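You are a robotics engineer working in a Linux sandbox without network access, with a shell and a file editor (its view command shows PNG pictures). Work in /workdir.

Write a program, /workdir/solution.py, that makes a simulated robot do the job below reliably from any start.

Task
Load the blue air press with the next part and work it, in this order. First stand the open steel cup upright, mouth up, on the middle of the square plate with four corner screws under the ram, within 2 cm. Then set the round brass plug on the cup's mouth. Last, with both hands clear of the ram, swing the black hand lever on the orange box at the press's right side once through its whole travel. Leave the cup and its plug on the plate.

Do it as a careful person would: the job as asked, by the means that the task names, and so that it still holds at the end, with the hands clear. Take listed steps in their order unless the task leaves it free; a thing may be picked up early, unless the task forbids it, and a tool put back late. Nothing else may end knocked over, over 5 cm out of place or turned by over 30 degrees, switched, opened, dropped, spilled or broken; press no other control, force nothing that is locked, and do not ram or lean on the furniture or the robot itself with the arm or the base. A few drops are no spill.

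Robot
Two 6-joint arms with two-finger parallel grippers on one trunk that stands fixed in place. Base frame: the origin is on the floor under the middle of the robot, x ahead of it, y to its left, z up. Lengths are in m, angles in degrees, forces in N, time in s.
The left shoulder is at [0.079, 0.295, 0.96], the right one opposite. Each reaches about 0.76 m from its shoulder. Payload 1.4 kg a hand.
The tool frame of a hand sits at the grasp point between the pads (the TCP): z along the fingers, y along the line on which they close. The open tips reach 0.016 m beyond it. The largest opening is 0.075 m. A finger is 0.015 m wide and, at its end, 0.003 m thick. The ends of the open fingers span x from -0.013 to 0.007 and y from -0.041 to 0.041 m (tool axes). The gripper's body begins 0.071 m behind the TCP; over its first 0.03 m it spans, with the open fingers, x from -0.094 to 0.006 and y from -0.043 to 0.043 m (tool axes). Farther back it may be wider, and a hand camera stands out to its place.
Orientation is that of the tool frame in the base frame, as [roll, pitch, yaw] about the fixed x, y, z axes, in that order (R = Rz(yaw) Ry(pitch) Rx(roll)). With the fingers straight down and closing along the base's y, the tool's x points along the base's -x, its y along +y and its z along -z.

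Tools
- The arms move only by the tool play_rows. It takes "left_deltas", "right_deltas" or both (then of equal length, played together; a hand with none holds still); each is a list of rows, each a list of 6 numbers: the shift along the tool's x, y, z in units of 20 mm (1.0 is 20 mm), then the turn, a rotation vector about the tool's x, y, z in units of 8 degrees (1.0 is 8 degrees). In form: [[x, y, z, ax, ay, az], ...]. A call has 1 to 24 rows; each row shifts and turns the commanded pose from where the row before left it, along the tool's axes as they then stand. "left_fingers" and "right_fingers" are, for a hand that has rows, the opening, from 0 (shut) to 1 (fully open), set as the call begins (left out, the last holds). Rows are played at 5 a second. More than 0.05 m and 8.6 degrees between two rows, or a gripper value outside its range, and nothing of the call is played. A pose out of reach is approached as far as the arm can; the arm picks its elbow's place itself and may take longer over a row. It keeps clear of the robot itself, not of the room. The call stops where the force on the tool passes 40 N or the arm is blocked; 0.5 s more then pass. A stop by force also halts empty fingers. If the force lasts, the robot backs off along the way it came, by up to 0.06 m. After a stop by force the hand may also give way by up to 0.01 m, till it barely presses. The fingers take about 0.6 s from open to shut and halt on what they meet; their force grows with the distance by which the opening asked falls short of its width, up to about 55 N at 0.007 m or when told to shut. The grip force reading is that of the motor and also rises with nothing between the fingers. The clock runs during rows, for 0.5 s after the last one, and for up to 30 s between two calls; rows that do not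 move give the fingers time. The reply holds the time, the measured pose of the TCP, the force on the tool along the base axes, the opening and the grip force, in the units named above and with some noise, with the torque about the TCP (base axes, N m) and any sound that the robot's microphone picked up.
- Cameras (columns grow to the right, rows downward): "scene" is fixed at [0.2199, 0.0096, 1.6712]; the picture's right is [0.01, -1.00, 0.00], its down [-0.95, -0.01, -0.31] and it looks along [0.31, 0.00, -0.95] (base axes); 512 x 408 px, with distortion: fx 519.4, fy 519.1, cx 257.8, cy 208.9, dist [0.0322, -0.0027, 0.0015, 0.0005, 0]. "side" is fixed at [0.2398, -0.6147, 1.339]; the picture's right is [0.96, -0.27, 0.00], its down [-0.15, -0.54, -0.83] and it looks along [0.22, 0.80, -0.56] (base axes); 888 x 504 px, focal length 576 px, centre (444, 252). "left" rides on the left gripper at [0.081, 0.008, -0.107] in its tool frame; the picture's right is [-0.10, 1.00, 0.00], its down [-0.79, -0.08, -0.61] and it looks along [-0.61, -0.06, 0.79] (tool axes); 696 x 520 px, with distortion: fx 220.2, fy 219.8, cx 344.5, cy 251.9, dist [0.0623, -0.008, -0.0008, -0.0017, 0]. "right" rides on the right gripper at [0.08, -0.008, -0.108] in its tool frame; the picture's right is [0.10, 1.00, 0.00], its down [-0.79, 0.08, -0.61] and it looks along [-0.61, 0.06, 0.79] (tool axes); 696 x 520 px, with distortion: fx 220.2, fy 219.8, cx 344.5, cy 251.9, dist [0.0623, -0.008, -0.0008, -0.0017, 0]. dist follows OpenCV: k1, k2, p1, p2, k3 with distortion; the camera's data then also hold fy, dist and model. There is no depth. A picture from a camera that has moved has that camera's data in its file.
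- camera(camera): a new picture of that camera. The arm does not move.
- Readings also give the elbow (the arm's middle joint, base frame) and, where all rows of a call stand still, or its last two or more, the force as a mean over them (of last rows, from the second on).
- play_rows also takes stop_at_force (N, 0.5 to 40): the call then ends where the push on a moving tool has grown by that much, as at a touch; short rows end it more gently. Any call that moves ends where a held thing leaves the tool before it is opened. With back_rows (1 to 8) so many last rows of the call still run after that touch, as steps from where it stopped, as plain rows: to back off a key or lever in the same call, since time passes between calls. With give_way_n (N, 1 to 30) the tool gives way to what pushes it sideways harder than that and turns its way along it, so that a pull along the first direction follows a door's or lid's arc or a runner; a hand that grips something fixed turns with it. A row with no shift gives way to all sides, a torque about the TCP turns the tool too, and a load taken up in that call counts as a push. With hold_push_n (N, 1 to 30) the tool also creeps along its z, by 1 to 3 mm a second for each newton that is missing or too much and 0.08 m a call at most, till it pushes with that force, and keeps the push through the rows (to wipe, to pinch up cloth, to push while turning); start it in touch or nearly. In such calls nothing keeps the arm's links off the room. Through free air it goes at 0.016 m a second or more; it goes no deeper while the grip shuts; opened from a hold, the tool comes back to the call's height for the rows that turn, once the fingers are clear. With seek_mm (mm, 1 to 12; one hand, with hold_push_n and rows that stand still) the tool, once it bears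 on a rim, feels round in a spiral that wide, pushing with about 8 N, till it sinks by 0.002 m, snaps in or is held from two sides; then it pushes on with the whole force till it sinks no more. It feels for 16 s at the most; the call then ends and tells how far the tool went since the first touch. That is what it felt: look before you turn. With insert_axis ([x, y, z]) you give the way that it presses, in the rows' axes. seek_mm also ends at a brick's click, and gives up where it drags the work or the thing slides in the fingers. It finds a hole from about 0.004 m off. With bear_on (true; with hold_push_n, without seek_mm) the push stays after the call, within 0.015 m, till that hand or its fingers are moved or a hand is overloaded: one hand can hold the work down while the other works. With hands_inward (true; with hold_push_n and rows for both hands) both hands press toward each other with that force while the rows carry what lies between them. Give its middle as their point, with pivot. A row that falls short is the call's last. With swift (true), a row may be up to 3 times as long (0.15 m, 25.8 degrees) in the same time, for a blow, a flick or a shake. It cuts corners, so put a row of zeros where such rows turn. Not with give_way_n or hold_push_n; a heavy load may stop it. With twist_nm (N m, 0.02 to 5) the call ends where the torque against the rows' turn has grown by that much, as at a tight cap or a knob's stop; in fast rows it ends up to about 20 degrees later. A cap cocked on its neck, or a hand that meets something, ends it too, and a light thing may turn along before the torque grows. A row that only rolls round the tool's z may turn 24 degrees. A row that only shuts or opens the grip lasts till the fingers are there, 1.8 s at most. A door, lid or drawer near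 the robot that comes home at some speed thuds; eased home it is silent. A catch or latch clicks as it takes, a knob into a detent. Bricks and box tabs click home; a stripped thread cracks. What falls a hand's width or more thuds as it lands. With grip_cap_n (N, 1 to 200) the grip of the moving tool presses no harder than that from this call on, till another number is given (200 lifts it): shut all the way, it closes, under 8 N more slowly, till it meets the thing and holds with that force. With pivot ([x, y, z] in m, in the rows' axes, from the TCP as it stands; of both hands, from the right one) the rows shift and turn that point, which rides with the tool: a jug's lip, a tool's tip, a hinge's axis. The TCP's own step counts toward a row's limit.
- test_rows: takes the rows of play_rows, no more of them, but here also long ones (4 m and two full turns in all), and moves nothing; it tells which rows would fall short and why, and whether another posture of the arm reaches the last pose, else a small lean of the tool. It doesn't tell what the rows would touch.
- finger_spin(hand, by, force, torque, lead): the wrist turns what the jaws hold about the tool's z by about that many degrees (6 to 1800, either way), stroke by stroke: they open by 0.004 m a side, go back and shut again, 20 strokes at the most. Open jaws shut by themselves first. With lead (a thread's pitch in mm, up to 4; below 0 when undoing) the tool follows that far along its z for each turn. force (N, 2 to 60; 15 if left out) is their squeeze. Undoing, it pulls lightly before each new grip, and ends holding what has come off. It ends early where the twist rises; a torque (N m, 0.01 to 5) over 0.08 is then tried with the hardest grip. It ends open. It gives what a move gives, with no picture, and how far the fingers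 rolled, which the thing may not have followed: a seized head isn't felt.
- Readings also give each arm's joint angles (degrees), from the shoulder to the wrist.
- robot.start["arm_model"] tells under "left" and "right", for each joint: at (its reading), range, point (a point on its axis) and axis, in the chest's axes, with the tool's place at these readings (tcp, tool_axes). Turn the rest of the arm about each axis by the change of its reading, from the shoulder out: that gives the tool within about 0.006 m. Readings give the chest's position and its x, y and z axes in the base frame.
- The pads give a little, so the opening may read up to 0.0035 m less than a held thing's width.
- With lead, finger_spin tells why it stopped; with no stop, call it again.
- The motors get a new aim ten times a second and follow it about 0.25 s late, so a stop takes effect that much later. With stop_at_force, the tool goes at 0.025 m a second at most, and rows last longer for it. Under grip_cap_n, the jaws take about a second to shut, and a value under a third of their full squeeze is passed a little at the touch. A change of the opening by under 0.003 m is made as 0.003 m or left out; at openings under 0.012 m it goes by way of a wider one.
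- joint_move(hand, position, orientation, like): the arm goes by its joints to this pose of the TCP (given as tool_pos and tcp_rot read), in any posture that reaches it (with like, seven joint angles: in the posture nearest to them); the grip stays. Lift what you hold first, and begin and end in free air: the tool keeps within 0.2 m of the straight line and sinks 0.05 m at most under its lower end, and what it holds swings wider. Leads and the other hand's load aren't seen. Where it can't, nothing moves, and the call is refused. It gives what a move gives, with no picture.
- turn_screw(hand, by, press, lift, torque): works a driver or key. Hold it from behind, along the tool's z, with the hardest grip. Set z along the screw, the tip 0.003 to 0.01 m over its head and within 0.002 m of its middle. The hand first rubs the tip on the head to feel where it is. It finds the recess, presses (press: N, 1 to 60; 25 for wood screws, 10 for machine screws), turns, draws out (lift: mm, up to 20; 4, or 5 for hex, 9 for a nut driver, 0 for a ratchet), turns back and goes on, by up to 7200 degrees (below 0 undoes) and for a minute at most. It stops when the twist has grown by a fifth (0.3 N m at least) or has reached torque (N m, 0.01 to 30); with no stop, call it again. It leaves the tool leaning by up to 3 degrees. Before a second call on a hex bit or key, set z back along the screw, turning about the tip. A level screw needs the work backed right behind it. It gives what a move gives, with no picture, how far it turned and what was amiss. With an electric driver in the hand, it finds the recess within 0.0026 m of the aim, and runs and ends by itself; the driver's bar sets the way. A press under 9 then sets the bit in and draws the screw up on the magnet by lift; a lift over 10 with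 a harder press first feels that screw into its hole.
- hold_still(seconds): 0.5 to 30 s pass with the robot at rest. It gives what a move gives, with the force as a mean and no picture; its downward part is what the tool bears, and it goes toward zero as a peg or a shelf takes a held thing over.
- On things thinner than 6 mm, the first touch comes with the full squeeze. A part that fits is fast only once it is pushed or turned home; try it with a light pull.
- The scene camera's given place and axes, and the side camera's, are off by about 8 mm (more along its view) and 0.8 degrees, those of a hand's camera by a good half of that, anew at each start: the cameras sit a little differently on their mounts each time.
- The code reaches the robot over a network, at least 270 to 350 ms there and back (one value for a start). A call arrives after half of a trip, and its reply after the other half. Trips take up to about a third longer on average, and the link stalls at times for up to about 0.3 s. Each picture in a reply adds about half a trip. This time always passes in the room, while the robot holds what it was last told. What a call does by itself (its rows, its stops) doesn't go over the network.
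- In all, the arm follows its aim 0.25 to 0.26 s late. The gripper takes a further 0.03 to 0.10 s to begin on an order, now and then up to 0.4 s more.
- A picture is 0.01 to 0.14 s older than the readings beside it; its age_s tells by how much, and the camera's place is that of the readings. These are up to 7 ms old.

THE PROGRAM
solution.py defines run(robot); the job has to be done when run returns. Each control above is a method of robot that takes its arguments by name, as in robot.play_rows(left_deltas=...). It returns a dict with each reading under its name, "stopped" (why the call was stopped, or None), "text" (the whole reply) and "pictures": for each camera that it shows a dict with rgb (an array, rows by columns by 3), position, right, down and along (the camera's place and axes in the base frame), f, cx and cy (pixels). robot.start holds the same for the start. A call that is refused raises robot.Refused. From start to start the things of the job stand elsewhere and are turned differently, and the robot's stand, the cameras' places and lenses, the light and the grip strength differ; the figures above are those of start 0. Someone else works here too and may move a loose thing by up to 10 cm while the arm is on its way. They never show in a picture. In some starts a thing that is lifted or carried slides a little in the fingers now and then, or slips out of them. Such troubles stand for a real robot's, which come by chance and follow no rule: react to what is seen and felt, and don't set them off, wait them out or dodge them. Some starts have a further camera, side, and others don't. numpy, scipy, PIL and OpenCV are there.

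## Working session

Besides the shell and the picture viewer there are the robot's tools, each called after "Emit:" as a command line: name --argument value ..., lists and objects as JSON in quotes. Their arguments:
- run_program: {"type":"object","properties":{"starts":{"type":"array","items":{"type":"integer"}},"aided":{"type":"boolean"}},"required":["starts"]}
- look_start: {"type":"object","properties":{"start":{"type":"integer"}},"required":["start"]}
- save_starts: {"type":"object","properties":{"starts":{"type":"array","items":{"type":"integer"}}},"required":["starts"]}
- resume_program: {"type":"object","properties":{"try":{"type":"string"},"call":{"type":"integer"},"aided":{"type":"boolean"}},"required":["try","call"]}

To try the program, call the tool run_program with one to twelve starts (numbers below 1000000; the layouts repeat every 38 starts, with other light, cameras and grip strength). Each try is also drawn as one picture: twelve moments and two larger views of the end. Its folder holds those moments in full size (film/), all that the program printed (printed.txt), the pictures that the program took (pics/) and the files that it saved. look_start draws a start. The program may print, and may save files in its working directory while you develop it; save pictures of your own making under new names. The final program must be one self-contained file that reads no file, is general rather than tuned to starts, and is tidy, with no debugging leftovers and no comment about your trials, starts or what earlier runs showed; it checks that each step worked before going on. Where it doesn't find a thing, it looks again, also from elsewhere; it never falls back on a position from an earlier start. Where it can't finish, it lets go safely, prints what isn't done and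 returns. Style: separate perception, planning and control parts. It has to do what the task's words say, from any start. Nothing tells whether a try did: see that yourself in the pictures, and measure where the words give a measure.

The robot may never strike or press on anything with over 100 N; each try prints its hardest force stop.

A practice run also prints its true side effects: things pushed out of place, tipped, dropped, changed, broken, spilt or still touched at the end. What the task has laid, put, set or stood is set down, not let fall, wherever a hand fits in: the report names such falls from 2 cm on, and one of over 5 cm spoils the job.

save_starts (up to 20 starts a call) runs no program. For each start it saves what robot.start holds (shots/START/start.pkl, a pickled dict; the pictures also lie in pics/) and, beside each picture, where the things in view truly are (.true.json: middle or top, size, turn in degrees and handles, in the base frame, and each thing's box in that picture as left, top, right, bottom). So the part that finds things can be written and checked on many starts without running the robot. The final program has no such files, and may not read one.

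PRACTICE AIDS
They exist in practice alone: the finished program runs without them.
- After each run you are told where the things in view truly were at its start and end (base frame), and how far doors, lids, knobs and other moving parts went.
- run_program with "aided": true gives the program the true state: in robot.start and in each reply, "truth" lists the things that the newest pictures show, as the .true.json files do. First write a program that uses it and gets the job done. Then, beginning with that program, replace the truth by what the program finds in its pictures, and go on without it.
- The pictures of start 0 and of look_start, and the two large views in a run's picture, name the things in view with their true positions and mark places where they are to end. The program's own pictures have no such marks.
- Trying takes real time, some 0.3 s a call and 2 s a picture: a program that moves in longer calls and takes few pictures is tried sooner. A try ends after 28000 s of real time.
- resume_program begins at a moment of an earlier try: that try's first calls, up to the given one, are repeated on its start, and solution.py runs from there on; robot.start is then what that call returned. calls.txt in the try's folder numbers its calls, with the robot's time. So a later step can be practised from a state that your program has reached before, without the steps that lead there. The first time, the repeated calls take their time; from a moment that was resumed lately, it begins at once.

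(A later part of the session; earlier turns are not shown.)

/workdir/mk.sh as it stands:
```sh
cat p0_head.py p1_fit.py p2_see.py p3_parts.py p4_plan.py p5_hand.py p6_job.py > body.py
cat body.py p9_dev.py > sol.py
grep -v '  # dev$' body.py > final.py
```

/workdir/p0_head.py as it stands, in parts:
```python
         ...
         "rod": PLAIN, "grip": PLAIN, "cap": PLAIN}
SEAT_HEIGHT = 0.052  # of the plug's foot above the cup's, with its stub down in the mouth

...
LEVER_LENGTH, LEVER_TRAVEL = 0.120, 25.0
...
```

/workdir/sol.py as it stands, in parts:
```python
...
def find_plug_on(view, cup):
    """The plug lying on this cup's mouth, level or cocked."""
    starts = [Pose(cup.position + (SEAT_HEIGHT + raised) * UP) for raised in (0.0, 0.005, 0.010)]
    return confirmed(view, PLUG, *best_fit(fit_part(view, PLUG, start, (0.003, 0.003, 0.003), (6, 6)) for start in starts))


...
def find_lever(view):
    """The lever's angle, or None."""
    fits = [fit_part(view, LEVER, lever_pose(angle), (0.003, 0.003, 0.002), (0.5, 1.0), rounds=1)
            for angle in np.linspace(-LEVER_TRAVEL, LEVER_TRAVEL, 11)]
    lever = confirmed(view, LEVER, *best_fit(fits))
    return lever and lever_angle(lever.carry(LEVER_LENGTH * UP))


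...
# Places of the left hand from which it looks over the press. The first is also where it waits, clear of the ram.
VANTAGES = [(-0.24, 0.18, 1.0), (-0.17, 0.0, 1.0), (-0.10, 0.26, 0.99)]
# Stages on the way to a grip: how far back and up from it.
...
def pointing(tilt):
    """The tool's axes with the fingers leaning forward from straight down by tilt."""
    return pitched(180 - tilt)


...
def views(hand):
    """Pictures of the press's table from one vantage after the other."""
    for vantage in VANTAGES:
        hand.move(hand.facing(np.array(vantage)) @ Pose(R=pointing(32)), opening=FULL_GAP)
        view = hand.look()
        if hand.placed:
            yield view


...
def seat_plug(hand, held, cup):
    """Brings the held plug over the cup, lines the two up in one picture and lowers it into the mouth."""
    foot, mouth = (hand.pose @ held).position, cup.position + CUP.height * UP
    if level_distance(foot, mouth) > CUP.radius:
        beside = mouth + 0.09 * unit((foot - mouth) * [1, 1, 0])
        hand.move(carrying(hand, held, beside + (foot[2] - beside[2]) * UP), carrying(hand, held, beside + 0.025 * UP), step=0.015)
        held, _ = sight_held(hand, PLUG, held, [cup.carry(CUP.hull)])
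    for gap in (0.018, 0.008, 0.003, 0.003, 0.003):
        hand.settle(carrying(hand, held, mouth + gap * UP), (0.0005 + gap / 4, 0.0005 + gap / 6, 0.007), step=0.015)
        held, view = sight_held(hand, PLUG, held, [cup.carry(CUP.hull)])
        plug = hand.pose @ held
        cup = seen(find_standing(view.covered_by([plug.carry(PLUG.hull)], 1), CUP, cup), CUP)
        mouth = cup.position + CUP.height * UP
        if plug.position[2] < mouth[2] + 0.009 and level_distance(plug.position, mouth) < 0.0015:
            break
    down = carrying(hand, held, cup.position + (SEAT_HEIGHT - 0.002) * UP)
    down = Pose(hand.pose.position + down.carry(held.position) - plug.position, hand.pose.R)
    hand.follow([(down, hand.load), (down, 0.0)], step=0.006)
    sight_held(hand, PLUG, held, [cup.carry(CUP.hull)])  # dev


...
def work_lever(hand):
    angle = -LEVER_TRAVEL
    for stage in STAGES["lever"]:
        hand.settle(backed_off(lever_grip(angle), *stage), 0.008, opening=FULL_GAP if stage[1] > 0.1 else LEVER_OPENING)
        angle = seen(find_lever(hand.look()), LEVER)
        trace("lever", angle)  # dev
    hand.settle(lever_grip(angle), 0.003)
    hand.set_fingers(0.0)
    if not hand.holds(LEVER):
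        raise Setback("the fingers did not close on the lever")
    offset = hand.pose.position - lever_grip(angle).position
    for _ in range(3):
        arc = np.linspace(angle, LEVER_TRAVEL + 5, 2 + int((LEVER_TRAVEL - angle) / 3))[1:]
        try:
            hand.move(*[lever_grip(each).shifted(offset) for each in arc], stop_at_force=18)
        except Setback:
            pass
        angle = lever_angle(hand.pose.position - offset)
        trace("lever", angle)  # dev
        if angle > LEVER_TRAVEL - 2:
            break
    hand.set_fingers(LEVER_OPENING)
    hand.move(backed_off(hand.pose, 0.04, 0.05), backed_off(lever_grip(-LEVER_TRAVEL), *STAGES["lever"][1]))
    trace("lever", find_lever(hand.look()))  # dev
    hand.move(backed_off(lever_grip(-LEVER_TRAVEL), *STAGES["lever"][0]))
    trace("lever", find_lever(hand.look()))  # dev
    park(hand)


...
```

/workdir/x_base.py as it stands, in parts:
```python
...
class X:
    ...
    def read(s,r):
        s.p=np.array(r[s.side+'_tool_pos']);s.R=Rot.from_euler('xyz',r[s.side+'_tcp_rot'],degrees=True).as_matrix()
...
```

```bash
cd /workdir && cat runs/014*/trace.txt | cut -c1-170
```

```text
1 t3.7 l at [ 280.4  328.3 1000.4] tilt 19.5 F [ 2.8 -0.4  2.6] gap 75.1 0.1 
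2 t8.0 r at [ 280.3 -329.4 1000.9] tilt 19.5 F [0.9 0.9 0.8] gap 75.1 0.1 
3 press [623.5  52.    0. ] 0.8736451075849551
4 t13.1 l at [-244.6  181.9  998.7] tilt 32.1 F [-1.1  1.1 -1. ] gap 75.1 0.1 
5    look l at [-231.4  187.4  993.1] shift [13.   5.1 -6. ] twist [1.1 4.2 1.2] sh 0.77
5        cup [-131.9   82.3  779. ] lean 0.3 sh 0.83 err [ 1.9 -0.7  0.9] true tilt 0
6 t19.2 l at [-192.6  106.7  916. ] tilt 35.5 F [-0.7  0.9  2. ] gap 75.1 0.1 
7    look l at [-190.7  110.7  913.3] shift [14.9  8.8 -9.1] twist [1.6 4.  1.1] sh 0.77
7        cup [-132.    83.   779.5] lean 0.2 sh 0.77 err [ 1.9 -0.1  1.4] true tilt 0
8 t21.8 l at [-173.4   95.6  863.9] tilt 36.0 F [0.4 0.4 2.7] gap 75.1 0.0 
9 t23.3 l at [-175.8   98.3  860.6] tilt 35.5 F [ 0.6 -1.1  1.4] gap 75.1 0.0 
10    look l at [-175.5   97.4  860.9] shift [14.9  7.6 -9.3] twist [1.7 4.3 0.8] sh 0.78
10        cup [-131.7   83.4  779.6] lean 0.1 sh 0.70 err [2.3 0.4 1.5] true tilt 0
11 t25.9 l at [-157.7   93.8  831.5] tilt 34.8 F [-4.5  0.9  0.7] gap 75.1 0.0 
12    look l at [-158.1   93.5  831.8] shift [14.4  7.  -9.3] twist [1.7 4.3 0.9] sh 0.76
12        cup [-132.2   83.4  780. ] lean 0.1 sh 0.68 err [1.9 0.4 1.9] true tilt 0
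13 t28.5 l at [-130.    82.4  825.4] tilt 35.7 F [-4.7  1.6  1.1] gap 75.1 0.0 
14    look l at [-130.2   82.2  825.9] shift [14.2  6.7 -9.3] twist [1.7 4.2 1. ] sh 0.75
14        cup [-132.8   83.4  780.6] lean 0.2 sh 0.68 err [1.2 0.5 2.5] true tilt 0
15 t31.6 l at [-130.2   82.1  825.5] tilt 35.6 F [-3.4  1.2  0.5] gap 68.1 55.0 
16 t35.6 l at [-129.1   82.1  860.4] tilt 35.3 F [  0.2   0.2 -12.7] gap 68.1 55.2 
17    look l at [-130.9   82.8  856.7] shift [ 12.3   7.1 -13.4] twist [1.8 4.5 1. ] sh 0.82
17        cup [-134.3   83.1  811.4] lean 0.4 sh 0.63 err [1.  0.1 2.3] true tilt 1
18 t48.6 l at [ -2.7   2.  838.4] tilt 34.0 F [ 1.5 -0.  -1.2] gap 68.1 54.8 
19 t50.6 l at [ -2.7   2.  838.5] tilt 34.0 F [-1.3  0.8 -0.8] gap 75.1 0.1 
20 t54.1 l at [-42.5  18.9 919.7] tilt 34.8 F [ 4.5 -1.6 -0.4] gap 75.1 0.1 
21 t58.1 l at [-239.8  180.  1008.9] tilt 32.9 F [ 4.  -1.4  2.5] gap 75.1 0.1 
22    look l at [-238.8  177.9 1014. ] shift [12.9  5.  -8.7] twist [1.1 4.  1. ] sh 0.79
22        cup [ -4.4   3.5 794.6] lean 0.1 sh 0.83 err [ 1.5 -0.6  1.5] true tilt 0
22        plug [ -4.3   0.7 851.2] lean 6.4 sh 0.38 err [ -23.1 -183.4   71.2] true tilt 0
22 hue [-0.04, -0.02, -0.0]
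22        plug [ 20.9 184.6 778.5] lean 0.1 sh 0.56 err [ 0.9  0.6 -1.5] true tilt 0
22 hue [0.45, 0.53, 0.59]
23 t64.2 l at [-18.3 186.6 887.4] tilt 35.0 F [-8.   0.5 -0.8] gap 75.1 0.0 
24    look l at [-19.  181.9 888.5] shift [11.8  0.  -8. ] twist [0.7 4.5 0.9] sh 0.61
24        plug [ 21.4 185.1 779.1] lean 0.3 sh 0.68 err [ 1.3  1.1 -0.9] true tilt 0
24 hue [0.51, 0.54, 0.6]
25 t67.1 l at [  8.  187.  835.9] tilt 34.1 F [-7.2  0.3  0.8] gap 75.1 0.0 
26    look l at [  8.2 185.9 835.6] shift [11.9 -1.4 -8.8] twist [0.8 4.4 1.2] sh 0.61
26        plug [ 20.8 184.3 779.9] lean 0.4 sh 0.71 err [ 0.7  0.3 -0.1] true tilt 0
26 hue [0.44, 0.52, 0.57]
27 t69.5 l at [ 16.8 184.6 806.7] tilt 34.1 F [-8.2  0.6  1.1] gap 75.1 0.0 
28    look l at [ 16.6 185.2 807.3] shift [11.8 -1.1 -8.8] twist [0.8 4.4 1.2] sh 0.68
28        plug [ 20.1 184.4 780.5] lean 0.3 sh 0.67 err [-0.   0.3  0.5] true tilt 0
28 hue [0.36, 0.47, 0.55]
29 t72.4 l at [ 18.  184.7 807.7] tilt 34.2 F [-3.   0.3  1. ] gap 61.1 54.4 
30 t75.4 l at [ 18.1 184.4 835.7] tilt 33.4 F [ 0.   0.7 -6.9] gap 61.1 54.9 
31    look l at [ 18.  185.3 832.3] shift [ 11.6  -0.5 -12.1] twist [0.8 4.8 1.1] sh 0.47
31        plug [ 19.9 184.7 804.8] lean 0.6 sh 0.70 err [1.  0.7 0.8] true tilt 1
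31 hue [0.31, 0.48, 0.57]
32 t82.4 l at [  8.   94.4 912. ] tilt 33.9 F [ 3.5 -0.6 -6.7] gap 61.1 54.6 
33    look l at [  7.8  99.9 911.7] shift [ 11.4   4.8 -12.6] twist [1.3 4.9 1.2] sh 0.66
33        plug [  9.6  98.9 884.2] lean 0.2 sh 0.64 err [-0.3  0.9  0.2] true tilt 0
33 hue [0.29, 0.37, 0.46]
34 t86.8 l at [ -5.4   4.4 921.4] tilt 35.3 F [-8.3  4.1 -6.4] gap 61.1 55.0 
35 t88.4 l at [ -8.9   5.3 901.4] tilt 33.8 F [ 2.7 -1.1 -4.1] gap 61.1 54.9 
36    look l at [ -8.4   8.8 900.9] shift [ 11.6   8.4 -14.1] twist [1.9 4.4 1.2] sh 0.62
36        plug [ -6.7   7.8 873.8] lean 1.0 sh 0.55 err [ 0.2 -0.3 -0.2] true tilt 1
36 hue [0.39, 0.46, 0.51]
36        cup [ -6.    3.7 794.6] lean 0.3 sh 0.69 err [-0.1 -0.2  1.5] true tilt 0
37 t90.9 l at [ -6.7   5.3 901.2] tilt 34.9 F [-2.6  1.7 -4. ] gap 61.1 55.1 
38 t92.3 l at [ -5.1   3.7 900.6] tilt 35.3 F [ 4.1 -1.  -2.3] gap 61.1 55.1 
39 t93.8 l at [ -9.    5.2 893.3] tilt 33.7 F [-6.9  3.3 -5.7] gap 61.1 54.6 
40    look l at [ -8.8   5.7 894.4] shift [ 11.7   8.5 -13.2] twist [1.9 4.3 1.1] sh 0.63
40        plug [ -6.8   4.5 867. ] lean 0.5 sh 0.56 err [ 0.1  0.4 -1. ] true tilt 1
40 hue [0.38, 0.45, 0.53]
40        cup [ -5.8   3.9 794.1] lean 0.3 sh 0.70 err [0.2 0.1 1. ] true tilt 0
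41 t96.2 l at [ -7.3   4.6 892.8] tilt 34.1 F [-3.1  1.7 -3.1] gap 61.1 54.8 
42    look l at [ -7.2   4.7 893.6] shift [ 11.7   8.5 -12.6] twist [1.9 4.4 1.1] sh 0.64
42        plug [ -5.3   3.3 866.2] lean 0.5 sh 0.55 err [-0.4  0.3 -0.8] true tilt 1
42 hue [0.4, 0.46, 0.52]
42        cup [ -5.9   4.1 794.3] lean 0.2 sh 0.72 err [0.1 0.2 1.2] true tilt 0
43 t101.6 l at [ -8.5   5.  877.7] tilt 34.0 F [-6.2  3.5  3.6] gap 61.1 54.9 
44    look l at [ -7.7   5.4 880.5] shift [ 12.5   8.4 -10. ] twist [1.8 4.  1.1] sh 0.63
44        plug [ -6.2   4.4 853.5] lean 0.9 sh 0.67 err [-0.4  0.4 -0.5] true tilt 1
44 hue [0.39, 0.45, 0.52]
45 t104.5 l at [ -7.    5.4 869.5] tilt 33.7 F [-3.4  1.8  1.5] gap 75.1 0.0 
46 t108.0 l at [-49.8  23.4 936. ] tilt 32.9 F [ 7.8 -3.6  1.4] gap 75.1 0.1 
47 t112.1 l at [-243.8  180.9 1005.1] tilt 32.2 F [ 1.4 -1.3  0.3] gap 75.1 0.1 
48    look l at [-243.1  177.4 1007.7] shift [13.   4.7 -7.5] twist [1.1 4.1 1. ] sh 0.79
48        cup [ -2.9   2.7 793.9] lean 0.2 sh 0.77 err [ 2.9 -1.2  0.8] true tilt 0
48        plug [ -2.1   2.4 852.5] lean 1.5 sh 0.62 err [ 3.8 -1.9 -1.5] true tilt 2
48 hue [0.46, 0.5, 0.58]
48        plug [-57.5 237.2 779.8] lean 0.1 sh 0.15 err [-51.5 233.2 -74.2] true tilt 2
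49 t117.3 l at [-169.8    2.4 1001.8] tilt 32.2 F [-5.1  3.5 -2.9] gap 75.1 0.1 
50    look l at [-167.     9.3 1002.7] shift [15.8 11.6 -7.4] twist [2.7 3.7 1.3] sh 0.74
50        cup [ -4.7   4.6 794.6] lean 0.5 sh 0.52 err [1.2 0.3 1.5] true tilt 0
50        plug [ -3.4   3.1 852.1] lean 3.0 sh 0.55 err [ 2.1 -0.6 -1.9] true tilt 2
50 hue [0.52, 0.59, 0.63]
51 t122.0 l at [-49.2  19.  925.4] tilt 34.7 F [-7.   2.8 -1.2] gap 75.1 0.1 
52    look l at [-53.   13.2 923.7] shift [11.7  5.5 -9.6] twist [2.2 3.9 1. ] sh 0.69
52        plug [ -3.7   2.3 852.6] lean 3.4 sh 0.67 err [ 1.7 -1.4 -1.4] true tilt 2
52 hue [0.51, 0.54, 0.57]
52        cup [ -5.7   3.6 795. ] lean 0.3 sh 0.71 err [ 0.2 -0.4  1.9] true tilt 0
53 t125.2 l at [-95.3  33.1 945.4] tilt 33.6 F [ 5.9 -3.   1.4] gap 75.1 0.1 
54 t128.9 l at [-237.7  178.6 1005.2] tilt 33.3 F [ 3.6 -1.4  2.4] gap 75.1 0.0 
55    look l at [-236.7  177.2 1006.8] shift [12.7  3.9 -8.4] twist [1.1 4.  1. ] sh 0.79
56 t133.2 r at [-183.  -275.5  890.4] tilt 30.0 F [-4.5 -2.1 -0.5] gap 75.1 0.0 
57    look r at [-174.5 -276.4  895.1] shift [ 8.6 -0.7  5. ] twist [-0.2 -2.2 -0.1] sh 0.72
57        lever [  -8.9 -275.1  690.2] lean 65.6 sh 0.86 
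57 lever -24.735649351176683
58 t139.6 r at [-137.9 -274.3  811.3] tilt 30.4 F [-4.1 -0.3  0.8] gap 55.1 0.0 
59    look r at [-137.6 -273.   811.1] shift [9.  0.8 5. ] twist [-0.2 -2.1  0.1] sh 0.63
59        lever [  -9.7 -275.2  691.1] lean 65.4 sh 0.87 
59 lever -25.091884967828786
60 t143.2 r at [-118.  -275.4  742.3] tilt 30.3 F [-4.2 -0.5  2.2] gap 55.1 0.0 
61 t145.3 r at [-117.9 -275.   742.1] tilt 30.3 F [-4.2 -0.3  2.3] gap 25.5 54.4 
62 TRUE LEVER 25.0
62 SOUND None click
62 t150.9 r at [-118.3 -274.5  647.7] tilt 29.1 F [3.1 0.5 0.1] gap 25.5 55.0 stopped in row 18 (right hand): the force on the tool changed by as much as was asked; the c
62 lever 21.746715932974748
63 SOUND None snap
63 t152.6 r at [-118.3 -274.5  647.5] tilt 29.5 F [ 0.6 -0.3  0.1] gap 25.5 54.9 stopped in row 3 (right hand): the force on the tool changed by as much as was asked; the
63 lever 21.837290110142902
64 t154.3 r at [-118.2 -274.5  647.5] tilt 29.4 F [ 1.2  1.2 -0.4] gap 25.5 55.1 stopped in row 3 (right hand): the force on the tool changed by as much as was asked; the
64 lever 21.8554397847816
65 t156.3 r at [-118.3 -274.2  647.5] tilt 29.4 F [-0.6  0.1  0.6] gap 54.4 0.0 
66 t159.7 r at [-142.4 -275.5  802.4] tilt 29.2 F [ 0.7  0.9 -2.8] gap 54.4 0.0 
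67    look r at [-142.2 -275.2  801.7] shift [9.2 0.9 4.4] twist [-0.3 -2.   0.1] sh 0.58
67        lever [  -9.2 -273.5  686.8] lean 115.2 sh 0.78 
67 lever 26.682100654819173
68 t163.4 r at [-175.3 -276.9  893.2] tilt 30.3 F [ 2.6 -0.2 -1.6] gap 54.4 0.0 
69    look r at [-175.9 -278.4  892.8] shift [ 8.8 -0.7  4.4] twist [-0.2 -2.2 -0.1] sh 0.68
69        lever [ -10.  -269.1  692.6] lean 105.0 sh 0.76 
69 lever 13.763252257943991
70 t168.4 r at [-340.  -385.3 1000.8] tilt 20.3 F [-0.1  0.8 -2.9] gap 74.4 0.1 
```

```bash
cd /workdir && python - <<'E'
s=open('p0_head.py').read()
s=s.replace('SEAT_HEIGHT = 0.052  # of the plug\'s foot above the cup\'s, with its stub down in the mouth','SEAT_HEIGHT = 0.058  # of the plug\'s foot above the cup\'s, as it lies in the mouth before it is pressed')
open('p0_head.py','w').write(s)
s=open('p3_parts.py').read()
s=s.replace('for raised in (0.0, 0.005, 0.010)','for raised in (-0.005, 0.0, 0.005)')
s=s.replace('(0.003, 0.003, 0.002), (0.5, 1.0), rounds=1)','(0.002, 0.002, 0.001), (0.5, 1.0))')
open('p3_parts.py','w').write(s)
s=open('p4_plan.py').read()
s=s.replace('[(-0.24, 0.18, 1.0), (-0.17, 0.0, 1.0), (-0.10, 0.26, 0.99)]','[(-0.23, 0.18, 1.03), (-0.17, 0.0, 1.03), (-0.10, 0.26, 1.02)]')
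s=s.replace('< 0.011','< 0.014')
open('p4_plan.py','w').write(s)
s=open('p6_job.py').read()
s=s.replace('pointing(32)','pointing(42)')
s=s.replace('(SEAT_HEIGHT - 0.002)','SEAT_HEIGHT')
s=s.replace('if angle > LEVER_TRAVEL - 2:','if angle > LEVER_TRAVEL - 6:')
open('p6_job.py','w').write(s)
E
sh mk.sh && cp sol.py solution.py
```

```text
(no output)
```

Emit:
run_program --starts '[1,2,3,7,15,21]' --aided true

```text
start 1: the program ran to its end; ended at 302 s after 193 calls; force stops 1, the hardest at 40 N; side effects: none; picture: runs/015_start1/film.png
truly, at the start (base frame, m): steel housing middle [0.522, 0.284, 0.81], turned -4.0 degrees; press bolster top [0.66, 0.105, 0.795], turned -90.0 degrees; brass end plug middle [0.68, 0.287, 0.791], turned -90.0 degrees; press lever middle [0.579, -0.17, 0.723], turned to -25.0 degrees (shut -25.0, open 25.0)
truly, at the end (base frame, m): steel housing middle [0.714, 0.048, 0.825], turned -20.0 degrees; press bolster top [0.66, 0.105, 0.795], turned -90.0 degrees; brass end plug middle [0.68, 0.287, 0.791], turned -90.0 degrees; press lever middle [0.579, -0.17, 0.723], turned to -25.0 degrees (shut -25.0, open 25.0)
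truly, parts that move: press lever turns from -25 (shut) to 25 (open) degrees: -25 at the start, -25 to -25 on the way, -25 at the end; press ram slides from 0 (shut) to 420 (open) mm: 0 at the start, 0 to 0 on the way, 0 at the end
Setback: the cup was not where it had been
Setback: the fingers did not close on the cup
Setback: the left arm was stopped in row 6 (left hand): the arm was blocked; the commanded pose is now the measured one
Setback: the fingers did not close on the cup
Setback: the cup was not found standing on the press's table
Setback: the cup was not found standing on the press's table
Setback: the left arm was stopped in row 12 (left hand): the force on the tool passed its limit at 40 N (the readings are from after the stop); the commanded pose is now the measured one
Setback: the cup was not found standing on the press's table
Traceback (most recent call last):
  File "solution.py", line 1069, in run
    _run(_Spy(robot))
    ~~~~^^^^^^^^^^^^^
  File "solution.py", line 1022, in run
    load_press(left)
    ~~~~~~~~~~^^^^^^
  File "solution.py", line 987, in load_press
    raise Setback("the press is not loaded")
<run_path>.Setback: the press is not loaded

start 2: the program ran to its end; ended at 305 s after 133 calls; force stops 0; side effects: none; picture: runs/015_start2/film.png
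truly, at the start (base frame, m): steel housing middle [0.462, 0.191, 0.81], turned -54.0 degrees; press bolster top [0.56, 0.005, 0.795], turned -90.0 degrees; brass end plug middle [0.58, 0.189, 0.791], turned -90.0 degrees; press lever middle [0.479, -0.27, 0.723], turned to -25.0 degrees (shut -25.0, open 25.0)
truly, at the end (base frame, m): steel housing middle [0.558, 0.014, 0.825], turned -75.0 degrees; press bolster top [0.56, 0.005, 0.795], turned -90.0 degrees; brass end plug middle [0.588, 0.127, 0.801], turned -88.0 degrees; press lever middle [0.479, -0.27, 0.723], turned to -25.0 degrees (shut -25.0, open 25.0)
truly, parts that move: press lever turns from -25 (shut) to 25 (open) degrees: -25 at the start, -25 to -25 on the way, -25 at the end; press ram slides from 0 (shut) to 420 (open) mm: 0 at the start, 0 to 0 on the way, 0 at the end
Setback: the left arm was stopped in row 10 (left hand): the held thing left the tool; the commanded pose is now the measured one
Setback: the left arm was stopped in row 11 (left hand): the held thing left the tool; the commanded pose is now the measured one
Setback: the left arm was stopped in row 12 (left hand): the held thing left the tool; the commanded pose is now the measured one
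Setback: the plug was not where it had been
Setback: the plug was not where it had been
Setback: the cup was not where it had been
Setback: the left arm was stopped in row 3 (left hand): the arm was blocked (hand on something outside); the commanded pose is now the measured one
Setback: the cup was not where it had been
Traceback (most recent call last):
  File "solution.py", line 1069, in run
    _run(_Spy(robot))
    ~~~~^^^^^^^^^^^^^
  File "solution.py", line 1022, in run
    load_press(left)
    ~~~~~~~~~~^^^^^^
  File "solution.py", line 987, in load_press
    raise Setback("the press is not loaded")
<run_path>.Setback: the press is not loaded

start 3: the program ran to its end; ended at 303 s after 123 calls; force stops 0; side effects: none; picture: runs/015_start3/film.png
truly, at the start (base frame, m): steel housing middle [0.49, 0.112, 0.81], turned -56.0 degrees; press bolster top [0.61, 0.055, 0.795], turned -90.0 degrees; brass end plug middle [0.63, 0.238, 0.791], turned -90.0 degrees; press lever middle [0.529, -0.22, 0.723], turned to -25.0 degrees (shut -25.0, open 25.0)
truly, at the end (base frame, m): steel housing middle [0.613, -0.004, 0.825], turned -56.0 degrees; press bolster top [0.61, 0.055, 0.795], turned -90.0 degrees; brass end plug middle [0.617, 0.213, 0.791], turned -86.0 degrees; press lever middle [0.529, -0.22, 0.723], turned to -25.0 degrees (shut -25.0, open 25.0)
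truly, parts that move: press lever turns from -25 (shut) to 25 (open) degrees: -25 at the start, -25 to -25 on the way, -25 at the end
Setback: the plug was not where it had been
Setback: the left arm was stopped in row 11 (left hand): the held thing left the tool; the commanded pose is now the measured one
Setback: the left arm was stopped in row 7 (left hand): the held thing left the tool; the commanded pose is now the measured one
Setback: the plug was not where it had been
Setback: the cup was not where it had been
Setback: the cup was not where it had been
Setback: the cup was not where it had been
Setback: the cup was not where it had been
Traceback (most recent call last):
  File "solution.py", line 1069, in run
    _run(_Spy(robot))
    ~~~~^^^^^^^^^^^^^
  File "solution.py", line 1022, in run
    load_press(left)
    ~~~~~~~~~~^^^^^^
  File "solution.py", line 987, in load_press
    raise Setback("the press is not loaded")
<run_path>.Setback: the press is not loaded

start 7: the program ran to its end; ended at 218 s after 102 calls; force stops 0; side effects: none; picture: runs/015_start7/film.png
truly, at the start (base frame, m): steel housing middle [0.439, 0.2, 0.81], turned 51.0 degrees; press bolster top [0.56, 0.055, 0.795], turned -90.0 degrees; brass end plug middle [0.562, 0.197, 0.791], turned -90.0 degrees; press lever middle [0.479, -0.22, 0.723], turned to -25.0 degrees (shut -25.0, open 25.0)
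truly, at the end (base frame, m): steel housing middle [0.556, 0.056, 0.825], turned 40.0 degrees; press bolster top [0.56, 0.055, 0.795], turned -90.0 degrees; brass end plug middle [0.556, 0.056, 0.863], turned -105.0 degrees; press lever middle [0.479, -0.22, 0.723], turned to -25.0 degrees (shut -25.0, open 25.0)
truly, parts that move: press lever turns from -25 (shut) to 25 (open) degrees: -25 at the start, -25 to -25 on the way, -25 at the end; press ram slides from 0 (shut) to 420 (open) mm: 0 at the start, 0 to 0 on the way, 0 at the end
Setback: the cup was not where it had been
Setback: the cup was not where it had been
Setback: the cup was not where it had been
Setback: the cup was not where it had been
Setback: the cup was not where it had been
Setback: the cup was not where it had been
Traceback (most recent call last):
  File "solution.py", line 1069, in run
    _run(_Spy(robot))
    ~~~~^^^^^^^^^^^^^
  File "solution.py", line 1022, in run
    load_press(left)
    ~~~~~~~~~~^^^^^^
  File "solution.py", line 987, in load_press
    raise Setback("the press is not loaded")
<run_path>.Setback: the press is not loaded

start 15: the program ran to its end; ended at 266 s after 115 calls; force stops 0; side effects: none; picture: runs/015_start15/film.png
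truly, at the start (base frame, m): steel housing middle [0.55, 0.204, 0.81], turned 13.0 degrees; press bolster top [0.66, 0.005, 0.795], turned -90.0 degrees; brass end plug middle [0.68, 0.178, 0.791], turned -90.0 degrees; press lever middle [0.579, -0.27, 0.723], turned to -25.0 degrees (shut -25.0, open 25.0)
truly, at the end (base frame, m): steel housing middle [0.651, 0.007, 0.825], turned -3.0 degrees; press bolster top [0.66, 0.005, 0.795], turned -90.0 degrees; brass end plug middle [0.673, 0.181, 0.791], turned -91.0 degrees; press lever middle [0.579, -0.27, 0.723], turned to -25.0 degrees (shut -25.0, open 25.0); small hex key middle [0.806, 0.504, 0.796], turned -30.0 degrees; medium hex key middle [0.85, 0.502, 0.809], turned -55.0 degrees
truly, parts that move: press lever turns from -25 (shut) to 25 (open) degrees: -25 at the start, -25 to -25 on the way, -25 at the end; press ram slides from 0 (shut) to 420 (open) mm: 0 at the start, 0 to 0 on the way, 0 at the end
Setback: the plug was not where it had been
Setback: the plug was not where it had been
Setback: the plug was not where it had been
Setback: the plug was not where it had been
Setback: the plug was not where it had been
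Setback: the cup was not found standing on the press's table
Setback: the cup was not found standing on the press's table
Setback: the cup was not found standing on the press's table
Traceback (most recent call last):
  File "solution.py", line 1069, in run
    _run(_Spy(robot))
    ~~~~^^^^^^^^^^^^^
  File "solution.py", line 1022, in run
    load_press(left)
    ~~~~~~~~~~^^^^^^
  File "solution.py", line 987, in load_press
    raise Setback("the press is not loaded")
<run_path>.Setback: the press is not loaded

start 21: the program ran to its end; ended at 202 s after 88 calls; force stops 0; side effects: none; picture: runs/015_start21/film.png
truly, at the start (base frame, m): steel housing middle [0.482, 0.177, 0.81], turned -166.0 degrees; press bolster top [0.56, 0.005, 0.795], turned -90.0 degrees; brass end plug middle [0.58, 0.19, 0.791], turned -90.0 degrees; press lever middle [0.479, -0.27, 0.723], turned to -25.0 degrees (shut -25.0, open 25.0); hex plug middle [0.58, 0.615, 0.737], turned -90.0 degrees
truly, at the end (base frame, m): steel housing middle [0.557, 0.01, 0.825], turned 179.0 degrees; press bolster top [0.56, 0.005, 0.795], turned -90.0 degrees; brass end plug middle [0.557, 0.01, 0.858], turned -109.0 degrees; press lever middle [0.479, -0.27, 0.657], turned to 25.0 degrees (shut -25.0, open 25.0); press ram middle [0.56, 0.005, 1.04], slid to 0.3665 (shut 0.0, open 0.42)
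truly, parts that move: press lever turns from -25 (shut) to 25 (open) degrees: -25 at the start, -25 to 25 on the way, 25 at the end; press ram slides from 0 (shut) to 420 (open) mm: 0 at the start, 0 to 366.5 on the way, 366.5 at the end
```

```bash
cd /workdir; grep -v hue runs/015_start1/trace.txt | cut -c1-150 | head -110
```

```text
1 t3.3 l at [ 280.1  331.5 1001.8] tilt 19.7 F [ 2.3 -0.6  2.1] gap 75.0 0.0 
2 t7.6 r at [ 281.4 -329.8 1000.1] tilt 19.4 F [1.4 1.3 1.2] gap 75.0 0.0 
3 press [669.2  86.7   0. ] 0.8112124297896925
4 t12.7 l at [-231.4  180.1 1026.7] tilt 41.9 F [-1.6  0.6 -0.4] gap 75.0 0.0 
5    look l at [-223.2  169.3 1037.8] shift [  7.8 -10.7  11.2] twist [ 0.3 -3.  -0.1] sh 0.74
5        cup [-137.3  179.6  779.7] lean 0.1 sh 0.70 err [0.7 0.7 1.6] true tilt 0
6 t19.7 l at [-205.6  181.3  919.6] tilt 44.1 F [ 0.1 -0.4  2.6] gap 75.0 0.1 
7    look l at [-205.  179.  920.] shift [  7.9 -12.9  11.5] twist [ 0.4 -2.9 -0.3] sh 0.80
7        cup [-136.4  179.8  780.5] lean 0.2 sh 0.84 err [1.5 0.7 2.4] true tilt 0
8 t22.7 l at [-181.   181.   863.8] tilt 43.9 F [-1.1 -1.1  2.6] gap 75.0 0.1 
9    look l at [-181.   179.7  864.2] shift [  7.3 -14.2  11.8] twist [ 0.5 -2.8 -0.2] sh 0.78
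9        cup [-137.2  179.5  781.1] lean 0.2 sh 0.74 err [0.8 0.4 3. ] true tilt 0
10 t25.2 l at [-168.8  180.4  830.6] tilt 42.9 F [-4.4 -0.3  0.8] gap 75.0 0.1 
11 t26.7 l at [-157.8  180.6  836.6] tilt 43.9 F [-5.5 -0.2  0.8] gap 75.0 0.0 
12 t28.1 l at [-159.1  180.5  835.6] tilt 43.7 F [ 2.6 -0.5 -0. ] gap 75.0 0.0 
13    look l at [-159.4  179.4  836. ] shift [  6.8 -15.3  12.3] twist [ 0.5 -2.5 -0.1] sh 0.77
13        cup [-138.8  178.9  782. ] lean 0.6 sh 0.78 err [-0.5 -0.2  3.9] true tilt 0
14 t30.9 l at [-146.5  179.4  825.1] tilt 42.9 F [-5.2  0.2  1.4] gap 75.0 0.1 
15 t32.3 l at [-135.2  179.4  827. ] tilt 43.7 F [-4.6 -0.6  1. ] gap 75.0 0.1 
16 t33.8 l at [-135.5  178.9  826.5] tilt 43.7 F [ 2.3 -0.2  1.1] gap 75.0 0.0 
17 t35.3 l at [-140.9  179.1  821.8] tilt 43.0 F [ 3.6 -0.5  0. ] gap 75.0 0.0 
18    look l at [-139.8  179.4  820.6] shift [  7.9 -15.   10.8] twist [ 0.6 -2.8 -0.1] sh 0.76
18        cup [-132.1  179.9  778. ] lean 0.2 sh 0.50 err [ 5.9  0.8 -0.1] true tilt 0
19 t37.7 l at [-133.1  179.5  823.2] tilt 43.9 F [-5.8 -0.   1.1] gap 75.0 0.0 
20    look l at [-132.9  179.4  823.4] shift [  7.6 -15.1  11. ] twist [ 0.4 -2.8 -0.2] sh 0.75
20        cup [-131.9  180.2  776.8] lean 1.0 sh 0.49 err [ 6.7  1.  -1.3] true tilt 0
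21 t40.7 l at [-133.5  179.6  823.4] tilt 43.6 F [-5.  -0.2  0.9] gap 68.7 57.6 
22 t44.9 l at [-136.2  179.2  859.3] tilt 42.4 F [  0.3   0.1 -12.2] gap 68.7 58.2 
23    look l at [-136.6  180.1  857.3] shift [  6.7 -14.1   9.1] twist [ 0.6 -2.3 -0.3] sh 0.73
23        cup [-136.7  180.6  811.1] lean 1.8 sh 0.52 err [ 6.2  1.4 -0. ] true tilt 2
24 t61.2 l at [ -8.2   4.6 839.2] tilt 41.5 F [ 6.2 -1.9 -0.2] gap 68.8 58.4 
25 t62.9 l at [ -8.6   4.9 838.6] tilt 41.4 F [-1.   0.4 -0.3] gap 75.0 0.0 
26 t66.4 l at [-39.4  13.1 926.3] tilt 41.0 F [ 4.6 -1.5 -0.7] gap 75.0 0.2 
27 t70.8 l at [-223.4  174.6 1052. ] tilt 43.1 F [ 3.1 -0.8  1.1] gap 75.0 0.1 
28    look l at [-221.9  176.1 1054.7] shift [  7.8 -12.8  11.9] twist [ 0.4 -3.  -0.3] sh 0.78
28        cup [-14.4  -1.7 794.1] lean 0.1 sh 0.85 err [ 2.5 -1.8  1. ] true tilt 0
29 t76.0 l at [-95.8  28.7 919.1] tilt 42.1 F [-6.6  2.3 -0.5] gap 75.0 0.1 
30 t77.4 l at [-77.7  19.  924.9] tilt 43.1 F [-9.   3.  -1.8] gap 75.0 0.0 
31    look l at [-80.8  15.2 922.5] shift [  4.5 -16.5   9.4] twist [-0.3 -2.7 -0.1] sh 0.72
31        cup [ -6.2   6.3 796.4] lean 0.1 sh 0.09 err [-60.3  63.3   3.3] true tilt 0
31 SETBACK the cup was not where it had been
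32 t80.2 l at [-80.9  15.1 922.6] tilt 43.0 F [-5.7  2.1 -0.7] gap 75.0 0.2 
33 t83.6 l at [-120.3   26.3  996.1] tilt 42.4 F [ 4.9 -1.1  0.3] gap 75.0 0.1 
34 t87.1 l at [-228.4  178.2 1042.5] tilt 42.4 F [ 3.3 -1.2  0.8] gap 75.0 0.0 
35    look l at [-223.7  182.2 1044.8] shift [  8.7 -12.6  11.4] twist [ 0.5 -2.9 -0.3] sh 0.77
35        cup [ 55.4 -57.7 794.8] lean 0.1 sh 0.83 err [ 1.4 -0.8  1.7] true tilt 0
36 t93.4 l at [-17.9 -26.1 921.9] tilt 43.2 F [-5.1  2.2  0.2] gap 75.0 0.0 
37    look l at [-23.5 -30.1 918.8] shift [  2.7 -16.7   8.3] twist [-0.6 -2.9 -0.1] sh 0.75
37        cup [ 55.7 -56.9 794.8] lean 0.3 sh 0.74 err [1.5 0.2 1.7] true tilt 0
38 t95.5 l at [-12.4 -34.4 882.9] tilt 41.9 F [ 3.3 -0.5 -1.9] gap 75.0 0.1 
39 t96.6 l at [-10.7 -34.8 880.3] tilt 42.1 F [ 2.6 -1.3 -2.3] gap 75.0 0.1 
40 t97.7 l at [ -2.9 -37.7 905.5] tilt 45.7 F [-4.6  2.   2.2] gap 75.0 0.1 
41 t98.7 l at [ -5.4 -36.9 897.9] tilt 44.6 F [-3.4  1.9  1.7] gap 75.0 0.1 
42 t99.8 l at [ -7.4 -35.9 888.3] tilt 43.5 F [-2.8  1.1  1.8] gap 75.0 0.1 
43    look l at [  2.9 -41.4 891.9] shift [ 11.3 -21.6   8. ] twist [-0.4 -2.1 -0.2] sh 0.72
43        cup [ 55.2 -56.7 795.1] lean 0.1 sh 0.70 err [1.2 0.4 2. ] true tilt 0
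44 t101.8 l at [  1.6 -40.9 882.4] tilt 42.5 F [0.4 0.4 0.2] gap 75.0 0.0 
45 t102.8 l at [  1.7 -41.  879.4] tilt 42.3 F [-0.3  0.4 -0.5] gap 75.0 0.1 
46 t103.8 l at [  2.8 -41.2 879.7] tilt 42.5 F [-0.2  1.2  0.8] gap 75.0 0.1 
47 t104.9 l at [  3.3 -41.4 879.6] tilt 42.7 F [-0.4  0.5  0.2] gap 75.0 0.1 
48 t106.0 l at [  3.8 -41.4 879.9] tilt 42.9 F [-0.3 -0.2  0. ] gap 75.0 0.2 
49    look l at [  5.4 -42.5 882.4] shift [ 12.4 -22.4  10.8] twist [-0.6 -2.6 -0.2] sh 0.70
49        cup [ 55.2 -56.8 795.1] lean 0.2 sh 0.73 err [1.2 0.3 2. ] true tilt 0
50 t108.0 l at [  1.1 -41.1 861.7] tilt 41.3 F [ 0.9  0.  -2.9] gap 75.0 0.1 
51 t109.0 l at [  1.6 -41.  861.3] tilt 41.3 F [ 0.7 -0.1 -2.4] gap 75.0 0.0 
52 t110.0 l at [  2.1 -41.3 859.7] tilt 41.4 F [ 1.4  0.3 -3.1] gap 75.0 0.0 
53 t111.2 l at [  2.4 -41.4 857.9] tilt 41.4 F [ 0.9  0.6 -0.6] gap 75.0 0.0 
54 t112.3 l at [  3.  -41.7 858.5] tilt 41.6 F [ 2.   0.3 -2.6] gap 75.0 0.1 
55    look l at [ -0.9 -40.5 855.5] shift [  8.2 -21.1   7.8] twist [-0.5 -2.6 -0.1] sh 0.62
55        cup [ 55.1 -57.1 794.8] lean 0.1 sh 0.73 err [ 1.1 -0.   1.7] true tilt 0
56 t114.2 l at [ -1.3 -40.5 855.6] tilt 41.6 F [-1.6  1.  -1.8] gap 75.0 0.2 
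57 t115.2 l at [  8.3 -43.8 882.5] tilt 45.4 F [-2.4  1.1  2.4] gap 75.0 0.0 
58 t116.4 l at [  4.  -42.1 874.1] tilt 43.8 F [-4.  1.  2.] gap 75.0 0.1 
59 t117.5 l at [  5.6 -42.5 875.4] tilt 44.3 F [-2.   1.5  2.3] gap 75.0 0.1 
60 t118.5 l at [  5.5 -42.5 872.9] tilt 44.2 F [-0.9  0.2  1.3] gap 75.0 0.1 
61    look l at [ 10.5 -44.4 876.4] shift [ 12.9 -22.8  11. ] twist [-0.6 -2.5 -0.3] sh 0.69
61        cup [ 55.3 -56.7 795.2] lean 0.1 sh 0.69 err [1.3 0.4 2.1] true tilt 0
62 t120.4 l at [ 11.  -44.7 874.2] tilt 44.3 F [-1.   1.1  1.1] gap 75.0 0.0 
63 t121.5 l at [ 10.6 -44.5 874. ] tilt 44.1 F [-1.4  0.   0.6] gap 75.0 0.0 
64 t122.5 l at [ 10.7 -44.5 874. ] tilt 44.1 F [-0.7  1.   1. ] gap 75.0 0.1 
65 t123.6 l at [ 10.8 -44.7 872.4] tilt 44.1 F [-1.1 -0.1  1.8] gap 75.0 0.0 
66 t124.7 l at [ 10.8 -44.7 872.5] tilt 44.1 F [-2.  -0.2  1.1] gap 75.0 0.0 
67    look l at [ 11.3 -44.9 872.6] shift [ 13.2 -23.1  10.8] twist [-0.5 -2.5 -0.3] sh 0.68
67        cup [ 55.3 -56.8 795.1] lean 0.2 sh 0.68 err [1.3 0.2 2. ] true tilt 0
68 t127.9 l at [ 10.  -44.2 871.7] tilt 43.7 F [-0.2  0.2  0.9] gap 0.0 43.5 
68 SETBACK the fingers did not close on the cup
69 t130.1 l at [  8.9 -43.4 868.5] tilt 43.2 F [-0.2 -0.1  0.1] gap 75.0 0.0 
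70 t133.6 l at [-59.8  -1.7 907.6] tilt 42.2 F [ 9.3 -3.6  0.1] gap 75.0 0.1 
71 t137.9 l at [-248.1  199.4  902.8] tilt 37.9 F [ 2.4 -0.3 -1.1] gap 75.0 0.1 
72    look l at [-251.7  212.5  901.8] shift [ 9.2 -9.8  9.6] twist [ 1.1 -2.6 -0.2] sh 0.82
72        cup [ 53.2 -56.4 795.6] lean 0.0 sh 0.82 err [-0.8  0.6  2.5] true tilt 0
73 t143.2 l at [ -60.3   29.4 1062.9] tilt 44.6 F [ 6.2 -1.4  1. ] gap 75.0 0.1 
74 t144.5 l at [ -55.6   26.1 1081.8] tilt 48.1 F [-3.5  2.1 -0.3] gap 75.0 0.1 
75 t145.5 l at [ -56.4   25.  1073.7] tilt 46.9 F [-3.2  1.1 -0.4] gap 75.0 0.1 
76 t146.6 l at [ -54.7   24.2 1077.1] tilt 47.8 F [-2.   1.6  1.2] gap 75.0 0.1 
77 t147.6 l at [ -56.5   24.6 1070.9] tilt 46.5 F [ 0.4  0.2 -0.6] gap 75.0 0.1 
78    look l at [ -53.7   13.5 1077.4] shift [ 11.4 -20.8  16.1] twist [-0.4 -2.6  0.1] sh 0.84
78        cup [ 55.8 -58.2 795. ] lean 0.3 sh 0.78 err [ 1.7 -1.1  1.9] true tilt 0
79 t149.7 l at [ -49.    11.9 1063.4] tilt 45.9 F [ 1.9  0.3 -2.1] gap 75.0 0.1 
80 t150.9 l at [ -49.1   12.9 1061.9] tilt 45.7 F [ 0.5 -0.8 -1.5] gap 75.0 0.1 
81 t152.0 l at [ -49.2   12.4 1061.7] tilt 45.7 F [ 0.7  0.5 -1.2] gap 75.0 0.0 
82 t153.1 l at [ -46.8   12.6 1067.2] tilt 46.9 F [-1.3 -0.5 -0.5] gap 75.0 0.1 
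83 t154.2 l at [ -46.3   12.3 1074.5] tilt 47.9 F [-1.9 -0.4 -0.1] gap 75.0 0.0 
84    look l at [ -47.2    9.9 1074.6] shift [ 10.4 -23.2  16.2] twist [-0.4 -2.7 -0.1] sh 0.83
84        cup [ 55.6 -58.  795. ] lean 0.1 sh 0.74 err [ 1.5 -1.   1.9] true tilt 0
85 t156.2 l at [ -47.    11.3 1064.1] tilt 46.5 F [ 0.6 -0.4 -2. ] gap 75.0 0.1 
86 t157.3 l at [ -45.7   13.5 1055.8] tilt 45.6 F [ 2.3 -1.7 -1.9] gap 75.0 0.0 
87 t158.4 l at [ -44.9   15.2 1058.6] tilt 46.0 F [ 3.4 -1.3 -1. ] gap 75.0 0.0 
88 t159.4 l at [ -43.    16.6 1070.1] tilt 47.9 F [-4.2  1.8 -0.5] gap 75.0 0.1 
89 t160.7 l at [ -40.6   21.6 1074.7] tilt 48.6 F [-2.6  0.8  0.4] gap 75.0 0.0 
```

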